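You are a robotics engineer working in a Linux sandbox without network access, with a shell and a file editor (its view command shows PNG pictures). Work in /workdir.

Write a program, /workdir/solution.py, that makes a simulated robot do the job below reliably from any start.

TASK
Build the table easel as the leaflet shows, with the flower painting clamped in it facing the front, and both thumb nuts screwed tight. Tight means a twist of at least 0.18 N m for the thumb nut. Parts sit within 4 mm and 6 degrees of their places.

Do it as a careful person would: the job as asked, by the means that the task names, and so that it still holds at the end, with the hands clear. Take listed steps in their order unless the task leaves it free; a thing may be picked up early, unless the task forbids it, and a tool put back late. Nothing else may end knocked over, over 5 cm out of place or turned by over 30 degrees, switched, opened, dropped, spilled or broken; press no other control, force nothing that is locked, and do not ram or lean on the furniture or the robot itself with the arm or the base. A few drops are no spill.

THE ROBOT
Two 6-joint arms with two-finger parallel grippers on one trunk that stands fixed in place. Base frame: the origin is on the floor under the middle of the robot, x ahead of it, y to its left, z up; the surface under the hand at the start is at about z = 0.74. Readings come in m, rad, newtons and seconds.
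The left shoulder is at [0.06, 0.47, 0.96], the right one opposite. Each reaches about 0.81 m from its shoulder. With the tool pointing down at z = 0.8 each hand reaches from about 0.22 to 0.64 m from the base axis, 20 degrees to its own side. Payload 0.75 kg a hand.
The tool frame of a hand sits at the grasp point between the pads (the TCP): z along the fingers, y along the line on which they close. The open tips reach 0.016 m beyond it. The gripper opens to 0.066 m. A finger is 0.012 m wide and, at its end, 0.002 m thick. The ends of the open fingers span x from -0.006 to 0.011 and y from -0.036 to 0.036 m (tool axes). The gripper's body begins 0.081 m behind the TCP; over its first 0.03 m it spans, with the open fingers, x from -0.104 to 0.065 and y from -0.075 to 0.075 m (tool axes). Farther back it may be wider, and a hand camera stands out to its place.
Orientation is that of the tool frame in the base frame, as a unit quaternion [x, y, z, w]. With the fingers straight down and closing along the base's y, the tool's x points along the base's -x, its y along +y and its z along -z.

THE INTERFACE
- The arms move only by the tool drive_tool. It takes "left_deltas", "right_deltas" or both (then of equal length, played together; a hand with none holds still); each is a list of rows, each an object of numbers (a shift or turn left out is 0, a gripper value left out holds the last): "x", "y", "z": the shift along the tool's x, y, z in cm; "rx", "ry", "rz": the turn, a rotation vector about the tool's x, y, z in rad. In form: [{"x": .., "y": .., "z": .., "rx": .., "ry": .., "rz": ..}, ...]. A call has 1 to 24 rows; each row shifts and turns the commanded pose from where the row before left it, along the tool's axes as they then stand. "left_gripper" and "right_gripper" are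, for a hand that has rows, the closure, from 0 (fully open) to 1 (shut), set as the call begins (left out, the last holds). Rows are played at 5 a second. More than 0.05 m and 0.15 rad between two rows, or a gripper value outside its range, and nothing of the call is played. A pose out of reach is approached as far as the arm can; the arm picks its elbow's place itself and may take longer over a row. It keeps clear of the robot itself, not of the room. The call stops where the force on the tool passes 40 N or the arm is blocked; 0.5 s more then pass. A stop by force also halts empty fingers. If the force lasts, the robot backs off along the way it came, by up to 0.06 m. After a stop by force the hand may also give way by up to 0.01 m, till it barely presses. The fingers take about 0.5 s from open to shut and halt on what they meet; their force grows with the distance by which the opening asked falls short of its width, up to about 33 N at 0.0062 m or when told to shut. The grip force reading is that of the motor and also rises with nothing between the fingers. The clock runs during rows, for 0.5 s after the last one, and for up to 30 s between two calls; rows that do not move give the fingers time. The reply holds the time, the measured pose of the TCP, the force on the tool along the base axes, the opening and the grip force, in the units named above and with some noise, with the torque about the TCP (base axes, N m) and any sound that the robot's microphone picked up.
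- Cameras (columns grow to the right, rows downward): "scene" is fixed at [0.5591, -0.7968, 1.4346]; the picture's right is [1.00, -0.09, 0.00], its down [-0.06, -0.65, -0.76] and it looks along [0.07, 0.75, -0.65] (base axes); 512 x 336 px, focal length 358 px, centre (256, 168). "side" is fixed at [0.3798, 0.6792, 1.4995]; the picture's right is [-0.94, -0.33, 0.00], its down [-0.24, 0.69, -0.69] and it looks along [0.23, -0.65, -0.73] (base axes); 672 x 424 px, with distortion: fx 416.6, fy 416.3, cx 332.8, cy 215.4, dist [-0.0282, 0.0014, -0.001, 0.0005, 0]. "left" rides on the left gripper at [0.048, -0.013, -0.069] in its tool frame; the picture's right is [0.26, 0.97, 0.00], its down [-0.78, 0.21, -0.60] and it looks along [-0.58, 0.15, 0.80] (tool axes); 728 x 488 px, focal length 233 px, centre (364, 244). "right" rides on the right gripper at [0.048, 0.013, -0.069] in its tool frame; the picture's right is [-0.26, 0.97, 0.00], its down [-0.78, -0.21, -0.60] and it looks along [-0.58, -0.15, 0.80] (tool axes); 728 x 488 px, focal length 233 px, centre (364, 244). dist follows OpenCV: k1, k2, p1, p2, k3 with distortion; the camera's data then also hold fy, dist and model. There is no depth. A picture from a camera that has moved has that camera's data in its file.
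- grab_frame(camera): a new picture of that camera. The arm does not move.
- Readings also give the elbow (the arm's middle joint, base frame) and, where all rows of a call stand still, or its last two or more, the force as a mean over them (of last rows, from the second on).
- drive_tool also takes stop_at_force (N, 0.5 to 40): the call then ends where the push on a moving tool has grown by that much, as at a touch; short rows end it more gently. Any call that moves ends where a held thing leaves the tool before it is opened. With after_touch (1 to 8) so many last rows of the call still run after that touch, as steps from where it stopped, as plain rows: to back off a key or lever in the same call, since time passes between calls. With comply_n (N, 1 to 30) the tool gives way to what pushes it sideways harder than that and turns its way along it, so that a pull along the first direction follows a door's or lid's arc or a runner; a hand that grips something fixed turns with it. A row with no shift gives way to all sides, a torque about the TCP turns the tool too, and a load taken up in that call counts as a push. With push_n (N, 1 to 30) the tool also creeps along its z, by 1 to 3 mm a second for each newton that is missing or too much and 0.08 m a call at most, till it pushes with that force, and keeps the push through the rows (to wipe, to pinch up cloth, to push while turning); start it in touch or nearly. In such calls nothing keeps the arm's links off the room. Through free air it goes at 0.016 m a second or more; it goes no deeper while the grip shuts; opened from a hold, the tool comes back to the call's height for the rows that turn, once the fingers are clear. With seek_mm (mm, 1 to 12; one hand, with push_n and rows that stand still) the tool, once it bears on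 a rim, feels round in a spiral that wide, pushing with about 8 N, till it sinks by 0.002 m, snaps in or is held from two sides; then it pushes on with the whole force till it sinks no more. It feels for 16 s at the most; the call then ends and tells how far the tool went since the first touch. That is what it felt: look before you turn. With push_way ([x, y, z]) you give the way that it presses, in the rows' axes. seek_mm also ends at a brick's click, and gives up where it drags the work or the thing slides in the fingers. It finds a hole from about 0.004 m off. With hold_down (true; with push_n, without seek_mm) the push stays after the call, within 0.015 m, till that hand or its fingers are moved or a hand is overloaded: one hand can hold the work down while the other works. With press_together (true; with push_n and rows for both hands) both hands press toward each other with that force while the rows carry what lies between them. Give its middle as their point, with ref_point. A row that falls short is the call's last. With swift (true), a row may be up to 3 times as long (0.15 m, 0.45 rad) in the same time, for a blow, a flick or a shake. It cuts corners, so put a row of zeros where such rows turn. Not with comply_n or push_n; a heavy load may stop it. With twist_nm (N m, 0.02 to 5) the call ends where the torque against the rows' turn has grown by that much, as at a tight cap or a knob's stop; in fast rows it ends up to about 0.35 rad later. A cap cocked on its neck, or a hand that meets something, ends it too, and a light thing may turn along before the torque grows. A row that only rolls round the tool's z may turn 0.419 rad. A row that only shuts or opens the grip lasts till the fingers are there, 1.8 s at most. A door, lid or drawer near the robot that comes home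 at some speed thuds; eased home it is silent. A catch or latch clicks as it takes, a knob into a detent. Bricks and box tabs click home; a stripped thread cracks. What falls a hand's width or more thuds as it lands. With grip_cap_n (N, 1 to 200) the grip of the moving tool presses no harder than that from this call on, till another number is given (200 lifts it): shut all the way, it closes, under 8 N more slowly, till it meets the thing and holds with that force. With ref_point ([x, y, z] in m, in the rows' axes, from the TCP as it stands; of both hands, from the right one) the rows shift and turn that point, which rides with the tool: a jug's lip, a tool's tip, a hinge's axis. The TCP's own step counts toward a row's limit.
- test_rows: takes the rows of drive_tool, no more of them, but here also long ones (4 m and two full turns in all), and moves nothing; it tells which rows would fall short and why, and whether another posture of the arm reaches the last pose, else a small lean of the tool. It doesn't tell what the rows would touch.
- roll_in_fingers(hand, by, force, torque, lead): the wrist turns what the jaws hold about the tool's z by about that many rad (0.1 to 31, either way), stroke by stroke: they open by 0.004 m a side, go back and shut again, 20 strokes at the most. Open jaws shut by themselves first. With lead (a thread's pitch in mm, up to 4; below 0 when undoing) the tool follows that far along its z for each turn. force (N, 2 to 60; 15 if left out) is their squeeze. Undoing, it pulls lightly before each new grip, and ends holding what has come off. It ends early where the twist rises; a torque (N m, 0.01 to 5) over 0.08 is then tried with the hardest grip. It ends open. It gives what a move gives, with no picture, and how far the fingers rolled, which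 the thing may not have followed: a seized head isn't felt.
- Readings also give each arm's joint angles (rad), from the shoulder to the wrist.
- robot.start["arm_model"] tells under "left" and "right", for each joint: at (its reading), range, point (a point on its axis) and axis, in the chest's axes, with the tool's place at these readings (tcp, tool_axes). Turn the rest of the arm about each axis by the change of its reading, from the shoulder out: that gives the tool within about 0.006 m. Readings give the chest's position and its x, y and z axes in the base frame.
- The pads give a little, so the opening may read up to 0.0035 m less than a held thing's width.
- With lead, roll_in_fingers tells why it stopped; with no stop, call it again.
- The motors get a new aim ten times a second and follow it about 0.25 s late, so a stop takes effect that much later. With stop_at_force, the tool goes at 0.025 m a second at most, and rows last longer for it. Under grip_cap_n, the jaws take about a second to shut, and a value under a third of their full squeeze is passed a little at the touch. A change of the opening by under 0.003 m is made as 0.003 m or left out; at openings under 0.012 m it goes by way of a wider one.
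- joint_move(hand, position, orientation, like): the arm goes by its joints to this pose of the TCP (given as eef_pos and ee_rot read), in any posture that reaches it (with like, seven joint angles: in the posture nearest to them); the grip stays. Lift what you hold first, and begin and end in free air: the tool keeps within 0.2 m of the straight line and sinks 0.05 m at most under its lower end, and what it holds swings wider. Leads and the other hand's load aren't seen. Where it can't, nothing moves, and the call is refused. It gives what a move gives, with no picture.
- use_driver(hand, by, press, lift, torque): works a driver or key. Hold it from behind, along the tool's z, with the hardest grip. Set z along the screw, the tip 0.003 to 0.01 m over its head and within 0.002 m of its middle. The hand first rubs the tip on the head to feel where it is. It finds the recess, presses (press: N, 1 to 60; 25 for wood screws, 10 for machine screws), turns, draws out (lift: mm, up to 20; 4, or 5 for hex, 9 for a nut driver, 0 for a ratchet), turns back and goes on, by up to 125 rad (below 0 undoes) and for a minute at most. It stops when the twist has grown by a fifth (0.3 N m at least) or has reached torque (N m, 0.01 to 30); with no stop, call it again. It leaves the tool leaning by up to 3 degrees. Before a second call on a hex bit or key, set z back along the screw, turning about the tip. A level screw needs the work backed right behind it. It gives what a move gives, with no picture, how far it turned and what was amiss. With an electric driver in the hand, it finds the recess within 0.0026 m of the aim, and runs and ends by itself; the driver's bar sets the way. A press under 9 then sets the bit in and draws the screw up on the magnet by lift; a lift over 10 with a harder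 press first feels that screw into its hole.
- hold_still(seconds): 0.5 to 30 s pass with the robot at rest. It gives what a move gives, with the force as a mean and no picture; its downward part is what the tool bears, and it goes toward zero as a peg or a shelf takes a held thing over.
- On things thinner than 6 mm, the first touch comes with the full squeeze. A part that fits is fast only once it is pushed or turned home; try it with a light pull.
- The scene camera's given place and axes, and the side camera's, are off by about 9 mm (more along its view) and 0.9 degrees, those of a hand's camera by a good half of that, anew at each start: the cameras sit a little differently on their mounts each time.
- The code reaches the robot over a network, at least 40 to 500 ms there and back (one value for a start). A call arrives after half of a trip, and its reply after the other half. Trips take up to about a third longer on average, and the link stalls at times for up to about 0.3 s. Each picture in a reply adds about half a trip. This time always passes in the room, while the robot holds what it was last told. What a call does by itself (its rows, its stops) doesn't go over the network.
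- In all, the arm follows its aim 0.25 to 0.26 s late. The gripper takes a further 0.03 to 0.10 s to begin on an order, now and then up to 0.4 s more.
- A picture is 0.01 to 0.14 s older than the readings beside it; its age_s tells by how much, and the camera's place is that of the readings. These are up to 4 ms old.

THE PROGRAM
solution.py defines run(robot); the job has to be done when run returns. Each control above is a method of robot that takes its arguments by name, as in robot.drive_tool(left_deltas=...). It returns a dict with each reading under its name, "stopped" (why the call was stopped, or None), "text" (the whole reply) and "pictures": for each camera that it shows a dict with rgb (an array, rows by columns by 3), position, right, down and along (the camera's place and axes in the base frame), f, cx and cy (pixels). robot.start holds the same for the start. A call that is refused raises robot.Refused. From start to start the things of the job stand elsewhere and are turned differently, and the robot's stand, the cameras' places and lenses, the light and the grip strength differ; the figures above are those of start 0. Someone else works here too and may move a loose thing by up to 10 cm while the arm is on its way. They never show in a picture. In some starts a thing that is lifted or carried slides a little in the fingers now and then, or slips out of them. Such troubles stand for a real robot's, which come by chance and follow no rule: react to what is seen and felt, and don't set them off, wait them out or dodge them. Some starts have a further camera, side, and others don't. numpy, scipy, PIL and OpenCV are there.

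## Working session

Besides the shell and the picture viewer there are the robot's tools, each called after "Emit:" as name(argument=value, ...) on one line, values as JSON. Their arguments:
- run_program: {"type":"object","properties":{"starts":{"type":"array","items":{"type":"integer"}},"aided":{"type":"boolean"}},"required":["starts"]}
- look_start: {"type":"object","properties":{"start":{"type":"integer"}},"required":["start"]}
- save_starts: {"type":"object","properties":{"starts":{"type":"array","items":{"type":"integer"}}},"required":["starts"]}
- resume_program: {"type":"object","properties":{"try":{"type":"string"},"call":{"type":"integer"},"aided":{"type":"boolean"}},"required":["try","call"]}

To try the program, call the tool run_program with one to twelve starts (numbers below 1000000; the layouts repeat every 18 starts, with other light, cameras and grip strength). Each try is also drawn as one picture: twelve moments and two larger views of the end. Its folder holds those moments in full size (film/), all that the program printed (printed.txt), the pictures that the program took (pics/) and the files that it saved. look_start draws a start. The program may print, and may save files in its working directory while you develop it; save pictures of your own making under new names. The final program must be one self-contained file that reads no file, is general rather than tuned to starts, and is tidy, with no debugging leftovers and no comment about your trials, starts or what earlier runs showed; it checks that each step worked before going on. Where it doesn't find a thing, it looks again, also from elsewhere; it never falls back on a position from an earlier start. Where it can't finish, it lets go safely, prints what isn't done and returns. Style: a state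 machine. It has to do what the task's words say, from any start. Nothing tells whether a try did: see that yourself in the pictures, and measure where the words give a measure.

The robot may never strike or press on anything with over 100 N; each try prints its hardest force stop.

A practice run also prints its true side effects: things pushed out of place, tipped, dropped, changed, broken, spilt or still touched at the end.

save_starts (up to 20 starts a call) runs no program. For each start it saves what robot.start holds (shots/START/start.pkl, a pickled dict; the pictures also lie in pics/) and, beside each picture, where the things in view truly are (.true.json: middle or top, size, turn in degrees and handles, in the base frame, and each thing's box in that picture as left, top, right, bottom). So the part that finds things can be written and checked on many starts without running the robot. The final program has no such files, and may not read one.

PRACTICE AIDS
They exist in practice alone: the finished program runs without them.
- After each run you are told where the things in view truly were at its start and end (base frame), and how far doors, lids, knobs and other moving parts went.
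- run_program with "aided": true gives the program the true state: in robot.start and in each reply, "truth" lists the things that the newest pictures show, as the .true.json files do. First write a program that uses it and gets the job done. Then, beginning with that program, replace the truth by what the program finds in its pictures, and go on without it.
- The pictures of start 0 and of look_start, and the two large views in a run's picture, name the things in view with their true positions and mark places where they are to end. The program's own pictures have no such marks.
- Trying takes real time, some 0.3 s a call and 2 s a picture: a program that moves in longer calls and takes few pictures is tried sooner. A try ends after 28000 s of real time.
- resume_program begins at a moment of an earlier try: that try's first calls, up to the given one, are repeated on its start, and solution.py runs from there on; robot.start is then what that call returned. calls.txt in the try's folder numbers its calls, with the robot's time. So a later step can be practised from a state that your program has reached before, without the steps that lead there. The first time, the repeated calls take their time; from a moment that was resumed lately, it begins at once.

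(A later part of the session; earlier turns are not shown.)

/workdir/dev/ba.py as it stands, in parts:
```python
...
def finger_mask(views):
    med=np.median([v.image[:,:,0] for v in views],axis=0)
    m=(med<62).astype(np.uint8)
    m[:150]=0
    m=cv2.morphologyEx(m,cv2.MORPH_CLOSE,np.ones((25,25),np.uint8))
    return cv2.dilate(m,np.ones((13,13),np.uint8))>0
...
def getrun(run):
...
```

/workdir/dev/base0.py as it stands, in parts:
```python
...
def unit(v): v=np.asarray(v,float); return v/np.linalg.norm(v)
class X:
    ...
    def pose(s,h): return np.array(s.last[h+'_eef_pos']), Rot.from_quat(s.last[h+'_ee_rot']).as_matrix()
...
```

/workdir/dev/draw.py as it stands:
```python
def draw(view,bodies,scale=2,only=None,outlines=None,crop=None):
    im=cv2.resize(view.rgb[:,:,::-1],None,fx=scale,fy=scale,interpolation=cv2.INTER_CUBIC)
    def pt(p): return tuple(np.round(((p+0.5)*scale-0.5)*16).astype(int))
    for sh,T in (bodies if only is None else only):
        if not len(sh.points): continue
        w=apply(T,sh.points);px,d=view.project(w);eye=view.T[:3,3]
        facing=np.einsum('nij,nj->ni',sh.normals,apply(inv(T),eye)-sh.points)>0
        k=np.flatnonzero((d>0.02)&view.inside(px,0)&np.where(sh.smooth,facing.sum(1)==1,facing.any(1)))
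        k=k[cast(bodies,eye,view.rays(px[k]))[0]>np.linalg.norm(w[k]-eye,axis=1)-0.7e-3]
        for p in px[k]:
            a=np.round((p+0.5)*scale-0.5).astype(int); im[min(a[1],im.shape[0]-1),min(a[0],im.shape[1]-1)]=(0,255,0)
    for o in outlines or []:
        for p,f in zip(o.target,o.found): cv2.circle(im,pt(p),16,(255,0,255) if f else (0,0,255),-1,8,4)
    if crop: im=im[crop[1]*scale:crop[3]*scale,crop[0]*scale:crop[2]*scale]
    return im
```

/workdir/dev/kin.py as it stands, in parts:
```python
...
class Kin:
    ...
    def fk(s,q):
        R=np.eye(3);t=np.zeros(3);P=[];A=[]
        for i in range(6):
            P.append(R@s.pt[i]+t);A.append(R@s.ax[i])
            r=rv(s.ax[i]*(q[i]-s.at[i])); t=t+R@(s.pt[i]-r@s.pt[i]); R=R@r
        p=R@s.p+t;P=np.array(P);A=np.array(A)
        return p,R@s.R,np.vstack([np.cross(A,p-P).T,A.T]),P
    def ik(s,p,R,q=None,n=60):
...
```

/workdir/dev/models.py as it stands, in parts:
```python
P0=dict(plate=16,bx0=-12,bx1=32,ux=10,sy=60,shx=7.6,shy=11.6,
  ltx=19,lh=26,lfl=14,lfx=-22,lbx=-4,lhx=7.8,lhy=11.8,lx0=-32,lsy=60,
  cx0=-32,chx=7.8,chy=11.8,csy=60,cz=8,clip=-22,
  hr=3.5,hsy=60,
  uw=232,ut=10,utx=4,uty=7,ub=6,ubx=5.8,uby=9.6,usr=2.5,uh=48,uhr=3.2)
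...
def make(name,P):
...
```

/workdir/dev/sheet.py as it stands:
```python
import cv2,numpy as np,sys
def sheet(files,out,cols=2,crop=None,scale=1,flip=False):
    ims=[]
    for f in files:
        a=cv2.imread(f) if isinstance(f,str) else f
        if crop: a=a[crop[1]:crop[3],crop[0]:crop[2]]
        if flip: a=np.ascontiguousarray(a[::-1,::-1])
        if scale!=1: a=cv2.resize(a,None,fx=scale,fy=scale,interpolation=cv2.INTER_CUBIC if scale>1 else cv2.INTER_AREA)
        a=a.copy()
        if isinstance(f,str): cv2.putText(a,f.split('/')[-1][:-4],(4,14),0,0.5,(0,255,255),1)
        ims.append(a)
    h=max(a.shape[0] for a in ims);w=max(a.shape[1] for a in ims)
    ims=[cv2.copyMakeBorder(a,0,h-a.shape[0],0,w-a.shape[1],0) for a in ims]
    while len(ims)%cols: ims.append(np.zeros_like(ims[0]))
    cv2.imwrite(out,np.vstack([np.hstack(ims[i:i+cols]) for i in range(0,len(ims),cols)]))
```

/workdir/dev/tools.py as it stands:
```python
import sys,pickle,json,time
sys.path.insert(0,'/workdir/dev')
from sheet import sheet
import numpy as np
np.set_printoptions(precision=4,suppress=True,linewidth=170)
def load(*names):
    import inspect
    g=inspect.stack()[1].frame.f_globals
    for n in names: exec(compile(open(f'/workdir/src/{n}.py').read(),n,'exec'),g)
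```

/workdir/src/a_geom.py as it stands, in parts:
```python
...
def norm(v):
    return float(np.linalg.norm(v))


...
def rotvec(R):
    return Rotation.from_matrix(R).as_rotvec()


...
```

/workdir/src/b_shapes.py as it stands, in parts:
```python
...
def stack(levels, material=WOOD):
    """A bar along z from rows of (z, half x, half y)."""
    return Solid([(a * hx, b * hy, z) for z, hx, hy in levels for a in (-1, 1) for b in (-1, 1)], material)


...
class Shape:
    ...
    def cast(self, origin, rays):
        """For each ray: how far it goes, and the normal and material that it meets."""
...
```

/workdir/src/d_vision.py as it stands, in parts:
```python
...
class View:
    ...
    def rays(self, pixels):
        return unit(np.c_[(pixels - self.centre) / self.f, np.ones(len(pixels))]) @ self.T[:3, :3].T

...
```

View /workdir/v/a.png

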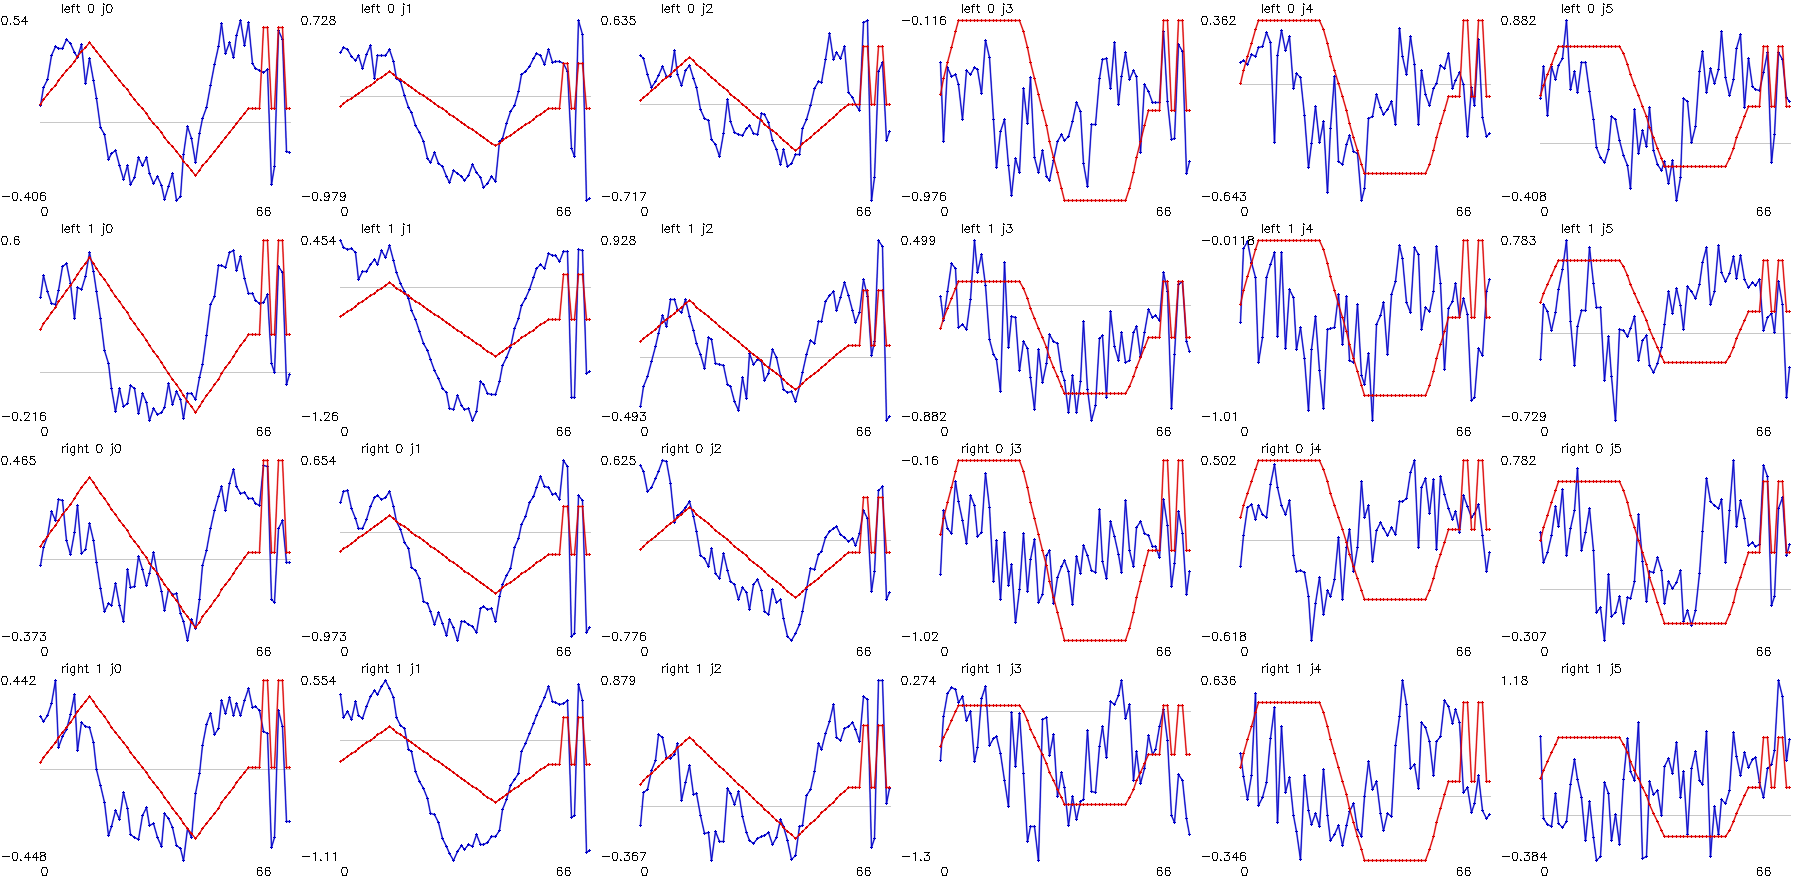

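```bash
cd /workdir/dev; cat > t7.py <<'EOF'
from tools import *
from kin import *
run,h='009_start7','left'
M,S,LOG=pickle.load(open(f'/workdir/runs/{run}/log.pkl','rb'));K=Kin(M[h])
L=[l for l in LOG if l[0]==0]
np.set_printoptions(precision=2,suppress=True,linewidth=200)
c0=L[0][1][h]
for l in L[8:67]:
    r=l[2];q=K.ik(np.array(r[h+'_eef_pos']),Rot.from_quat(r[h+'_ee_rot']).as_matrix(),l[1][h])[0];qj=np.array(r[h+'_joint angles'])[[0,1,3,4,5,6]]
    print('%.1f'%r['time_s'],np.degrees(l[1][h]-c0)[[0,3]],np.round((qj-c0.round(3))*1000).astype(int),(np.array(r[h+'_eef_pos'])-K.fk(l[1][h])[0])*1000,np.degrees(q-qj)[[0,3]],r[h+'_wrist_force'])
EOF
python t7.py
```

```text
11.3 [0.8 2.4] [ 8  6 10 48 38 36] [2.92 0.14 4.01] [-0.06  0.01] [0.4, 0.7, 0.1]
12.2 [0.9 2.7] [10 11 10 53 50 38] [1.88 0.39 3.05] [-0.03 -0.01] [-0.7, 0.1, 0.4]
13.0 [1. 3.] [11 11 12 59 52 45] [ 2.55 -0.16  3.47] [ 0.04 -0.05] [0.0, -0.4, 1.2]
14.0 [1.1 3.3] [11 13 17 66 52 47] [ 2.62 -0.12  3.07] [ 0.07 -0.03] [-0.7, 0.4, 1.1]
14.8 [1.2 3.6] [17 13 17 67 59 52] [ 2.59 -0.68  3.56] [ 0.03 -0.04] [0.0, -0.9, 1.0]
15.7 [1.3 3.9] [17 15 19 73 62 63] [ 3.36 -0.44  4.02] [-0.   -0.01] [0.7, 0.1, 2.0]
16.5 [1.2 3.6] [17 15 19 73 62 59] [ 1.09 -1.18  3.06] [ 0.02 -0.01] [-0.1, -0.8, 0.9]
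17.4 [1.1 3.3] [17 15 19 71 55 57] [ 0.22 -2.22  1.77] [0.01 0.03] [0.0, -0.4, 0.3]
18.2 [1. 3.] [17 15 19 64 50 52] [-0.95 -2.06  0.87] [ 0.06 -0.04] [0.2, 0.7, -0.8]
19.1 [0.9 2.7] [17 15 19 57 50 50] [-2.12 -1.51 -0.25] [-0.    0.01] [-0.7, 0.4, -2.0]
19.9 [0.8 2.4] [17 15 17 57 48 42] [-3.88 -2.36 -0.89] [ 0.03 -0.07] [-2.3, 0.2, -0.9]
20.8 [0.7 2.1] [15 15 17 53 43 33] [-4.34 -2.41 -1.86] [0.01 0.  ] [-1.5, -0.3, -0.9]
21.6 [0.6 1.8] [13 15 15 45 34 28] [-3.7  -1.97 -2.94] [ 0.01 -0.02] [0.4, 0.1, -1.1]
22.5 [0.5 1.5] [13 15 15 41 33 26] [-5.15 -2.04 -3.74] [-0.01 -0.02] [-1.0, -0.4, -1.0]
23.3 [0.4 1.2] [11 15 10 31 24 21] [-3.6  -1.9  -3.67] [ 0.08 -0.15] [0.9, -0.3, -1.0]
24.2 [0.3 0.9] [10 15  6 25 24 19] [-3.65 -1.98 -3.51] [-0.04  0.06] [-0.3, 0.4, -0.8]
25.1 [0.2 0.6] [10 15  6 18 15 14] [-3.4  -2.05 -4.58] [-0.04 -0.06] [1.7, 0.5, -1.2]
25.9 [0.1 0.3] [ 8 11  5 18  5  3] [-3.23 -3.23 -4.37] [-0.06  0.02] [0.9, -0.9, -1.6]
26.8 [ 0. -0.] [ 4 11  5 13  5  1] [-4.67 -2.01 -5.17] [-0.03  0.08] [-1.3, -0.4, -1.3]
27.7 [-0.1 -0.3] [ 3 11  1  6  5 -5] [-4.7 -1.9 -5.4] [-0.04  0.07] [-1.4, -0.1, -2.0]
28.6 [-0.2 -0.6] [ 1 11 -1  3 -4 -9] [-4.23 -2.29 -5.85] [-0.07  0.07] [-0.6, -0.5, -2.2]
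29.4 [-0.3 -0.9] [ -1   9  -1  -1 -11 -19] [-4.25 -2.99 -6.22] [0.04 0.02] [0.0, -1.0, -1.3]
30.3 [-0.4 -1.2] [ -1   6  -4  -8 -13 -19] [-4.76 -2.78 -5.8 ] [-0.01  0.03] [0.7, -0.6, -1.6]
31.1 [-0.5 -1.5] [ -4   4  -6 -13 -20 -23] [-4.57 -2.29 -6.01] [ 0.02 -0.08] [0.9, 0.1, -0.9]
32.2 [-0.6 -1.8] [ -4   2  -8 -20 -23 -28] [-4.68 -2.49 -5.54] [-0.03 -0.01] [-0.2, 0.2, -2.0]
33.0 [-0.7 -2.1] [ -4   2 -11 -25 -27 -35] [-4.77 -3.1  -5.89] [-0.06  0.01] [0.7, 0.5, -2.1]
33.9 [-0.8 -2.4] [ -8  -1 -11 -32 -41 -37] [-3.57 -3.11 -5.86] [0.   0.09] [1.3, -0.3, -1.6]
34.7 [-0.9 -2.7] [ -9  -5 -11 -37 -44 -46] [-3.85 -2.23 -5.85] [-0.11  0.  ] [-0.1, -0.8, -1.2]
35.7 [-1. -3.] [-11  -5 -11 -43 -51 -46] [-4.13 -2.85 -6.76] [ 0.05 -0.04] [0.5, -0.4, -0.4]
36.5 [-1.1 -3.3] [-13  -6 -11 -48 -55 -54] [-4.9  -2.48 -7.69] [ 0.04 -0.02] [0.4, -1.3, -1.4]
37.5 [-1.2 -3.6] [-18  -6 -13 -50 -62 -68] [-4.17 -2.   -7.84] [0.01 0.05] [0.0, 0.0, -1.2]
38.3 [-1.3 -3.9] [-22  -8 -15 -53 -67 -74] [-4.43 -1.13 -8.31] [-0.01  0.03] [1.1, -1.0, -2.5]
39.2 [-1.4 -4.2] [-22 -12 -16 -64 -74 -74] [-3.88 -0.87 -7.7 ] [-0.05  0.06] [0.3, -0.3, -1.0]
40.1 [-1.5 -4.5] [-22 -12 -18 -69 -76 -81] [-4.32 -1.61 -7.8 ] [-0.02  0.05] [0.1, 0.1, -1.5]
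41.0 [-1.4 -4.2] [-22 -15 -20 -69 -77 -79] [-1.78 -0.97 -4.9 ] [-0.07  0.13] [1.5, -0.9, -0.8]
41.8 [-1.3 -3.9] [-22 -17 -20 -64 -70 -79] [-0.93 -0.43 -3.71] [-0.05  0.05] [1.4, -0.6, -0.5]
42.7 [-1.2 -3.6] [-22 -17 -20 -57 -65 -70] [-0.67 -0.1  -2.34] [-0.01 -0.05] [0.0, -0.6, -0.9]
43.5 [-1.1 -3.3] [-22 -17 -18 -50 -63 -68] [ 0.7  -0.38 -0.99] [-0.02 -0.01] [1.0, -0.6, -0.6]
44.4 [-1. -3.] [-22 -17 -18 -48 -55 -60] [1.47 0.85 0.04] [-0.03 -0.04] [1.7, -0.8, 0.3]
45.2 [-0.9 -2.7] [-22 -17 -18 -39 -44 -54] [0.65 0.97 1.15] [-0.03  0.04] [1.3, 0.1, 0.8]
46.1 [-0.8 -2.4] [-22 -17 -18 -37 -42 -54] [2.13 1.59 2.24] [-0.05  0.09] [1.7, -0.7, 0.1]
46.9 [-0.7 -2.1] [-18 -17 -18 -32 -35 -46] [2.33 0.7  3.31] [-0.02 -0.02] [-0.6, -0.6, 1.2]
47.8 [-0.6 -1.8] [-16 -17 -18 -25 -32 -37] [3.12 0.31 4.56] [-0.1   0.01] [-0.2, 0.6, 0.6]
48.6 [-0.5 -1.5] [-15 -17 -13 -18 -27 -35] [2.33 0.21 4.09] [ 0.02 -0.13] [0.3, -0.5, 0.9]
49.5 [-0.4 -1.2] [-15 -15 -13 -15 -23 -32] [3.04 0.62 4.7 ] [0.01 0.03] [0.7, 0.1, 0.8]
50.3 [-0.3 -0.9] [-15 -12 -11  -3 -18 -30] [2.85 0.01 4.28] [0.03 0.  ] [0.5, -1.0, 0.7]
51.3 [-0.2 -0.6] [-11 -10  -9  -3 -13 -16] [ 3.27 -0.09  4.15] [ 0.04 -0.02] [0.2, 0.7, 1.1]
52.1 [-0.1 -0.3] [-11 -10  -2   3  -9 -16] [2.2 1.2 3.4] [ 0.01 -0.03] [-0.9, -0.4, 2.1]
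54.6 [-0.1 -0.3] [ -8  -8  -2   3  -6 -12] [0.6 0.2 2.4] [0.06 0.02] [-0.3, 0.8, 0.6]
57.1 [-0.1 -0.3] [ -8  -8  -2   3  -6 -12] [0.4 0.1 2.2] [0.09 0.02] [-0.2, 0.0, 0.2]
59.5 [-0.1 -0.3] [ -6  -6  -2   4  -6 -12] [0.3 0.1 2. ] [-0.02 -0.04] [-0.7, 0.1, -0.7]
60.8 [1.9 5.7] [ 29  28  22 102 101  91] [ 4.12 -1.02  4.45] [-0.02  0.01] [0.4, 0.0, 0.4]
61.6 [1.9 5.7] [ 29  28  22 107 104  91] [ 2.82 -1.52  4.35] [-0.03  0.06] [0.2, 0.3, 1.1]
62.9 [-0.1 -0.3] [ 4  8 10  6 -2 -4] [-6.  -1.8 -6.6] [0.   0.02] [-0.8, -0.8, -2.3]
63.7 [-0.1 -0.3] [ 4  8  8  4 -4 -4] [-5.2 -1.5 -6.3] [-0.09  0.13] [0.7, -0.2, -1.5]
65.0 [1.9 5.7] [ 25  21  27 104  97  87] [3.92 0.38 5.35] [-0.01 -0.04] [0.7, -0.2, 1.8]
65.8 [1.9 5.7] [ 25  23  27 104 102  89] [2.62 0.58 5.05] [ 0.04 -0.01] [0.1, 0.8, 0.1]
67.2 [-0.1 -0.3] [ 1 16  3  8 -1 -9] [-4.6 -1.8 -7.7] [0.   0.07] [0.6, -1.1, -1.3]
68.0 [-0.1 -0.3] [  1  16   1   8  -1 -11] [-4.1 -1.9 -7.3] [0.01 0.01] [0.6, -0.3, -1.4]
```

```bash
cd /workdir
cat > src/c_kin.py <<'EOF'


# ---------------------------------------------------------------- an arm's kinematics

def about(axis, angle):
    """Rotation matrices about a coordinate axis for an array of angles."""
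    i, j = (axis + 1) % 3, (axis + 2) % 3
    R = np.zeros(np.shape(angle) + (3, 3))
    R[..., axis, axis] = 1
    R[..., i, i] = R[..., j, j] = np.cos(angle)
    R[..., j, i] = np.sin(angle)
    R[..., i, j] = -np.sin(angle)
    return R


class Chain:
    """Waist, shoulder, elbow, forearm roll, wrist pitch and wrist roll, as the robot's arm model gives them."""

    USED = [0, 1, 3, 4, 5, 6]

    def __init__(self, model, chest):
        at, limits, point, axis = (np.array(model[k])[self.USED] for k in ('at', 'range', 'point', 'axis'))
        tool = np.array(model['tool_axes']).T
        upper, fore = point[2] - point[1], point[4] - point[2]
        self.shoulder = point[1] + chest
        self.upper, self.fore, self.hand = norm(upper), norm(fore), norm(model['tcp'] - point[4])
        self.sign = np.sign([axis[0, 2], 1, 1, axis[3] @ fore, 1, axis[5] @ tool[:, 2]])
        self.low, self.high = np.sort(limits * self.sign[:, None]).T + np.array([[6], [-6]]) * DEG
        self.low[2], self.low[4] = 0.5, 12 * DEG
        self.crook = np.arctan2(upper[:2] @ unit(fore[:2]), upper[2]) - at[1]
        self.flange = np.eye(3)
        self.flange = np.round(self.tool(at * self.sign)[:3, :3].T @ tool)

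    def joints(self, q):
        """The places of the elbow and the wrist, and the forearm's axes."""
        waist = about(2, q[..., 0])
        forearm = waist @ about(1, q[..., 1] + q[..., 2])
        elbow = self.shoulder + self.upper * (waist @ about(1, q[..., 1] + self.crook))[..., 2]
        return elbow, elbow + self.fore * forearm[..., 2], forearm

    def tool(self, q):
        _, wrist, forearm = self.joints(q)
        T = np.zeros(q.shape[:-1] + (4, 4))
        T[..., :3, :3] = forearm @ about(2, q[..., 3]) @ about(1, q[..., 4]) @ about(2, q[..., 5]) @ self.flange
        T[..., :3, 3], T[..., 3, 3] = wrist + self.hand * T[..., :3, 2], 1
        return T

    def jacobian(self, q, point):
        """How a point that rides on the tool shifts and turns with each joint."""
        elbow, wrist, forearm = self.joints(q)
        axes = np.array([Z, forearm[:, 1], forearm[:, 1], forearm[:, 2], forearm @ about(2, q[3])[:, 1],
                         self.tool(q)[:3, 2]])
        centres = np.array([self.shoulder, self.shoulder, elbow, wrist, wrist, wrist])
        return np.vstack([np.cross(axes, point - centres).T, axes.T])

    def solve(self, T):
        """Joint angles for tool poses, and how far inside their limits they lie (below 0: out of reach)."""
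        w = T[..., :3, 3] - self.hand * T[..., :3, 2] - self.shoulder
        span = np.linalg.norm(w, axis=-1)
        cosine = (span ** 2 - self.upper ** 2 - self.fore ** 2) / (2 * self.upper * self.fore)
        bend = np.arccos(np.clip(cosine, -1, 1))
        lean = np.arctan2(np.hypot(w[..., 0], w[..., 1]), w[..., 2])
        lean = lean - np.arctan2(self.fore * np.sin(bend), self.upper + self.fore * np.cos(bend))
        waist = np.arctan2(w[..., 1], w[..., 0])
        R = about(1, -lean - bend) @ about(2, -waist) @ T[..., :3, :3] @ self.flange.T
        q = np.stack([waist, lean - self.crook, bend + self.crook, np.arctan2(R[..., 1, 2], R[..., 0, 2]),
                      np.arccos(np.clip(R[..., 2, 2], -1, 1)), np.arctan2(R[..., 2, 1], -R[..., 2, 0])], axis=-1)
        return q, np.minimum(q - self.low, self.high - q).min(-1)
EOF
cd dev; cat > t8.py <<'EOF'
from tools import *
load('a_geom','c_kin')
LL=pickle.load(open('/workdir/runs/007_start25/log.pkl','rb'));st=LL[0][1]
print(st.keys())
for h in('left','right'):
    C=Chain(st['arm_model'][h],np.array(st['chest position']));print(C.shoulder,C.upper,C.fore,C.hand,C.crook,C.sign,C.flange.ravel(),C.low/DEG,C.high/DEG)
    def cam(p): return pose(p['position'],Rotation.from_matrix(np.column_stack([p['right'],p['down'],p['along']])).as_matrix())
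    E=[];M=[]
    q0=np.round(np.array(st[h+'_joint angles'])[C.USED]*C.sign/DEG,1)*DEG
    m0=inv(C.tool(q0))@cam(st['pictures'][h]);print('mount',m0[:3,3]*1000,rotvec(m0[:3,:3])/DEG)
    for n,r in LL[1:]:
        if h in r['pictures']:
            rr=r['reading'];q=np.round(np.array(rr[h+'_joint angles'])[C.USED]*C.sign/DEG,1)*DEG
            T=pose(rr[h+'_eef_pos'],Rotation.from_quat(rr[h+'_ee_rot']).as_matrix());E.append(gap(C.tool(q),T)*[1e3,1e3,1e3,57,57,57])
            assert np.abs(C.solve(C.tool(q))[0]-q).max()<1e-6 or q[4]<0
            M.append((C.solve(cam(r['pictures'][h])@inv(m0))[0]-q)/DEG)
    print(np.mean(E,0),np.std(E,0));print(np.array(M)[:12].round(2))
EOF
python t8.py
```

```text
dict_keys(['stopped', 'text', 'time_s', 'left_eef_pos', 'left_ee_rot', 'left_wrist_force', 'left_wrist_torque', 'left_opening', 'left_grip_force', 'left_joint angles', 'left_elbow', 'right_eef_pos', 'right_ee_rot', 'right_wrist_force', 'right_wrist_torque', 'right_opening', 'right_grip_force', 'right_joint angles', 'right_elbow', 'chest position', 'chest axes', 'truth', 'pictures', 'arm_model'])
[0.06   0.4698 0.96  ] 0.3058888360172695 0.300045563206657 0.19975029411743053 0.19578002017904172 [-1.  1.  1. -1.  1. -1.] [ 1.  0. -0. -0.  1.  0.  0.  0.  1.] [-169.0002  -97.9999   28.6479 -169.0002   12.     -169.0002] [169.0002  64.     172.0002 169.0002 119.9997 169.0002]
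mount [ 47.8558 -13.1859 -69.5076] [-31.0948 -23.9383  72.5063]
[-0.041  -0.092  -0.0746  0.0373  0.0286 -0.039 ] [0.2257 0.2699 0.2812 0.0638 0.0604 0.0453]
[[-0.03 -0.08 -0.11 -0.06  0.14  0.1 ]
 [-0.03  0.12 -0.24  0.03  0.05 -0.12]
 [ 0.05 -0.    0.23  0.04 -0.22 -0.03]
 [ 0.05 -0.07  0.08  0.04 -0.02  0.04]
 [ 0.04  0.07 -0.21  0.01  0.13  0.02]
 [ 0.05 -0.   -0.19  0.13  0.07 -0.1 ]
 [ 0.01 -0.16  0.2   0.69 -0.02 -0.21]
 [-0.    0.1  -0.32 -0.12  0.36  0.07]
 [-0.01  0.21 -0.17 -0.11  0.21 -0.04]
 [-0.09  0.21 -0.28 -0.01  0.29 -0.25]
 [-0.09  0.16 -0.37  0.01  0.25 -0.38]
 [-0.03  0.12 -0.61  0.35  0.41 -0.38]]
[ 0.06   -0.4702  0.96  ] 0.30588952254041 0.2999921998985974 0.19983515706701863 0.19586735593793886 [1. 1. 1. 1. 1. 1.] [ 1. -0. -0.  0.  1. -0.  0. -0.  1.] [-169.0002  -97.9999   28.6479 -169.0002   12.     -169.0002] [169.0002  64.     172.0002 169.0002 119.9997 169.0002]
mount [ 47.2848  13.3435 -68.9204] [-25.4839 -33.3275 100.9465]
[-0.0184 -0.0976  0.0049 -0.0156  0.0017  0.046 ] [0.2181 0.2657 0.3813 0.071  0.0748 0.0537]
[[ 0.01 -0.02 -0.06 -0.08 -0.14 -0.02]
 [ 0.   -0.03  0.11 -0.08 -0.12 -0.1 ]
 [-0.06  0.06 -0.06  0.2  -0.22 -0.25]
 [ 0.01  0.    0.08 -0.23 -0.21  0.19]
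 [-0.08  0.05  0.09  2.41 -0.05 -1.64]
 [-0.15  0.33 -0.43  0.19  0.33 -0.24]
 [ 0.11  0.03 -0.13 -1.    0.22  1.07]
 [ 0.16  0.1  -0.39 -0.15  0.48  0.33]
 [ 0.18  0.12 -0.2  -0.55  0.43  0.45]
 [ 0.2   0.15 -0.18 -0.14  0.42  0.08]
 [-0.06  0.03  0.09  0.04 -0.2  -0.16]
 [-0.13  0.12 -0.28  0.55  0.13 -0.94]]
```

```bash
cd /workdir/dev; cat > t9.py <<'EOF'
from tools import *
import cv2
sheet([cv2.imread(f'/workdir/shots/{n}/pics/000_{c}.png') for n in range(0,18) for c in (('left',) if n%2 else ('right',))]+[cv2.resize(cv2.imread(f'/workdir/shots/{n}/pics/000_scene.png'),(728,488)) for n in (1,4,6,8,11,13,16)],'/workdir/v/a.png',cols=5,scale=0.5,flip=True)
EOF
python t9.py
```

```text
(no output)
```

View /workdir/v/a.png

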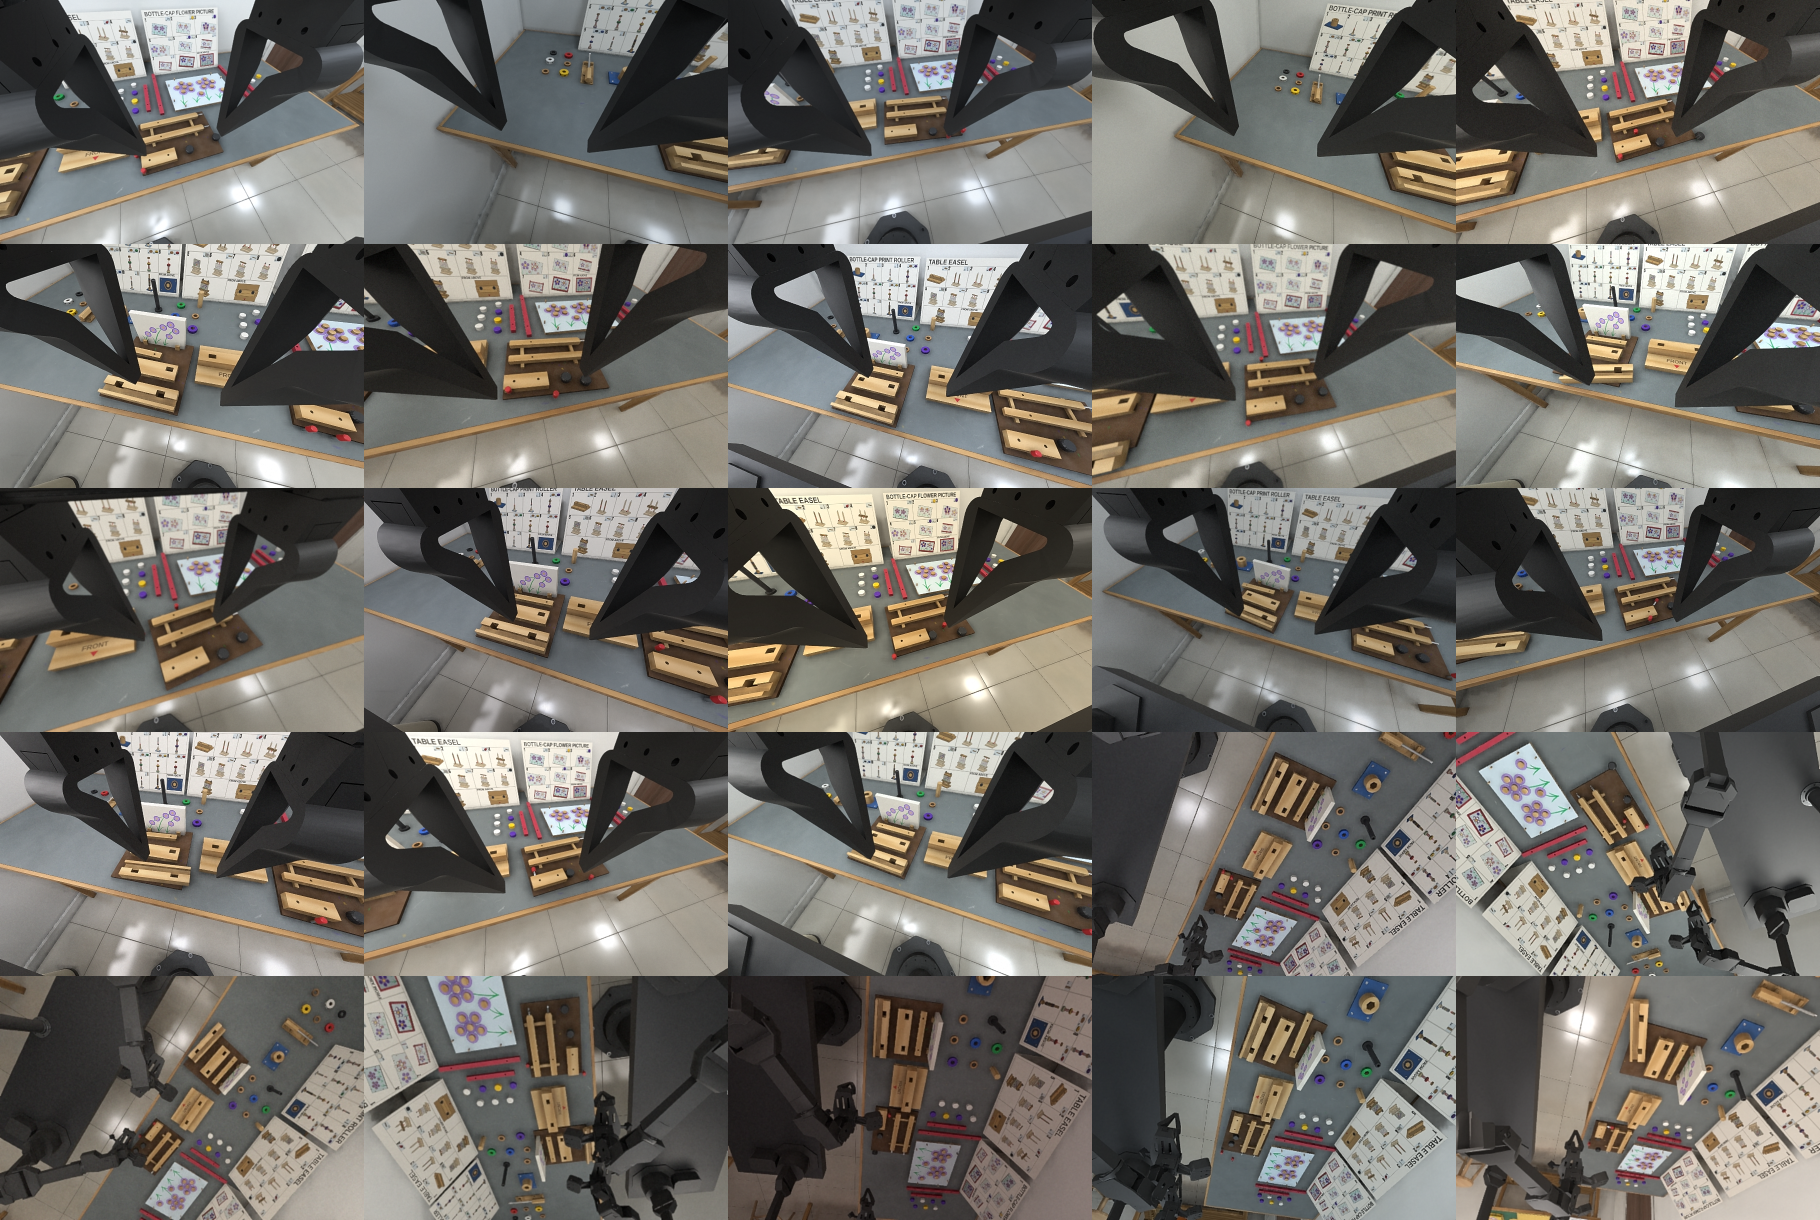

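```bash
cd /workdir/dev; df -h /workdir /tmp | cat; ls -la ../runs/007_start7/pics | head -8; cat ../runs/007_start7/calls.txt | head -5; cat > t10.py <<'EOF'
from ba import *
D=pickle.load(open('ba1.pkl','rb'));print(D.keys())
for run in('007_start7','007_start25'):
    V,things,start=getrun(run);true={(v['name'],v['cam']):v for v in D['V'] if v['run']==run}
    B=[(make(k,D['P']) if 'P' in D else make(k,P0),T) for k,T in things]
    for cam in('left','right'):
        W=[v for v in V if v.cam==cam and (v.name,cam) in true and true[v.name,cam]['med']<0.27];m=finger_mask(W)
        print(run,cam)
        for v in W[::3]:
            v.T=true[v.name,cam]['T'];px=np.mgrid[4:728:6,4:488:6].reshape(2,-1).T;px=px[~m[px[:,1],px[:,0]]]
            far,col,mat,which=cast(B,v.T[:3,3],v.rays(px));P=v.T[:3,3]+v.rays(px)*far[:,None];c=v.rgb[px[:,1],px[:,0]]
            f=lambda k:np.median(c[k],0).astype(int) if k.sum()>10 else None
            print('  ',v.name,'table',f((mat==TABLE)&(P[:,0]>.33)&(P[:,0]<.6)),'top',f((mat==WOOD)&(col[:,0]>170)),'side',f((mat==WOOD)&(col[:,0]<120)),'board',f(mat==BOARD),'mean',v.rgb.mean().round())
import json
p=json.load(open('/workdir/start0/pics/000_side.json'));print(p)
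EOF
python t10.py
```

```text
Filesystem      Size  Used Avail Use% Mounted on
/dev/vda        252G  1.9G   80G   3% /
/dev/vda        252G  1.9G   80G   3% /
total 24724
drwxr-xr-x 2 agent agent   4096 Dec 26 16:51 .
drwxr-xr-x 4 agent agent   4096 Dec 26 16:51 ..
-rw-r--r-- 1 agent agent    195 Jan  1  1970 000_left.json
-rw-r--r-- 1 agent agent 549835 Jan  1  1970 000_left.png
-rw-r--r-- 1 agent agent    201 Jan  1  1970 000_right.json
-rw-r--r-- 1 agent agent 480757 Jan  1  1970 000_right.png
-rw-r--r-- 1 agent agent    199 Jan  1  1970 000_scene.json
1 2.2 s drive_tool
2 2.4 s grab_frame
3 4.3 s drive_tool
4 4.5 s grab_frame
5 5.4 s drive_tool
dict_keys(['P', 'Ts', 'names', 'V'])
007_start7 left
   a0 table [134 146 153] top [228 194 145] side [132 108  77] board [80 62 50] mean 125.0
   a24 table [141 153 161] top [212 182 135] side [109  89  61] board [80 64 51] mean 117.0
   a27 table [134 146 153] top [208 176 128] side [115  93  64] board [75 57 45] mean 120.0
   a31 table [125 135 143] top [245 214 167] side [137 111  78] board [89 71 58] mean 116.0
   a34 table [117 126 131] top [233 199 150] side [95 74 49] board [77 61 49] mean 113.0
   a37 table [ 92  99 103] top [180 152 109] side [133 107  73] board [75 60 47] mean 107.0
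   a40 table [114 123 129] top [200 169 124] side [104  89  61] board [78 62 50] mean 96.0
   a43 table [116 124 129] top [216 184 136] side [94 74 51] board [84 67 54] mean 109.0
007_start7 right
   a4 table [ 97 106 110] top [160 137  96] side [92 74 49] board [59 47 35] mean 98.0
   a12 table [ 92 101 104] top [172 149 112] side [115  95  66] board [62 51 40] mean 107.0
   a19 table [ 95 100 104] top [175 154 119] side [104  87  64] board [78 64 51] mean 95.0
007_start25 left
   a0 table [126 133 130] top [216 179 123] side [128  99  64] board [76 58 42] mean 116.0
   a24 table [124 130 127] top [187 157 107] side [94 74 47] board [69 52 38] mean 99.0
   a27 table [122 129 126] top [189 155 104] side [105  81  51] board [63 47 33] mean 104.0
   a32 table [108 114 112] top [213 177 128] side [90 67 41] board [78 60 44] mean 97.0
   a35 table [117 121 118] top [203 168 115] side [134 109  70] board [87 66 48] mean 111.0
   a38 table [96 99 96] top [180 146  98] side [101  80  50] board [81 62 46] mean 102.0
   a41 table [110 115 112] top [198 163 111] side [123  94  59] board [87 67 51] mean 125.0
   a44 table [120 125 122] top [208 171 117] side [111  88  59] board [70 53 38] mean 111.0
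007_start25 right
   a1 table [109 116 111] top [192 160 107] side [109  87  54] board [78 61 44] mean 101.0
   a4 table [ 99 104  99] top [166 138  89] side [97 76 46] board [61 47 32] mean 98.0
   a7 table [121 129 123] top [201 167 112] side [125  98  62] board [101  83  60] mean 118.0
   a10 table [118 125 119] top [194 161 107] side [105  85  54] board [68 53 37] mean 107.0
   a13 table [104 109 104] top [186 157 106] side [84 66 43] board [71 55 40] mean 92.0
   a16 table [105 112 107] top [187 155 102] side [106  86  56] board [73 57 41] mean 90.0
   a19 table [102 104  99] top [196 167 119] side [101  81  52] board [87 68 49] mean 100.0
{'position': [0.3798, 0.6792, 1.4995], 'right': [-0.9446, -0.3283, 0.0], 'down': [-0.2388, 0.687, -0.6863], 'along': [0.2253, -0.6483, -0.7273], 'f': 416.6, 'cx': 332.8, 'cy': 215.4, 'fy': 416.3, 'dist': [-0.0282, 0.0014, -0.001, 0.0005, 0], 'model': 'radial', 'age_s': 0.105}
```

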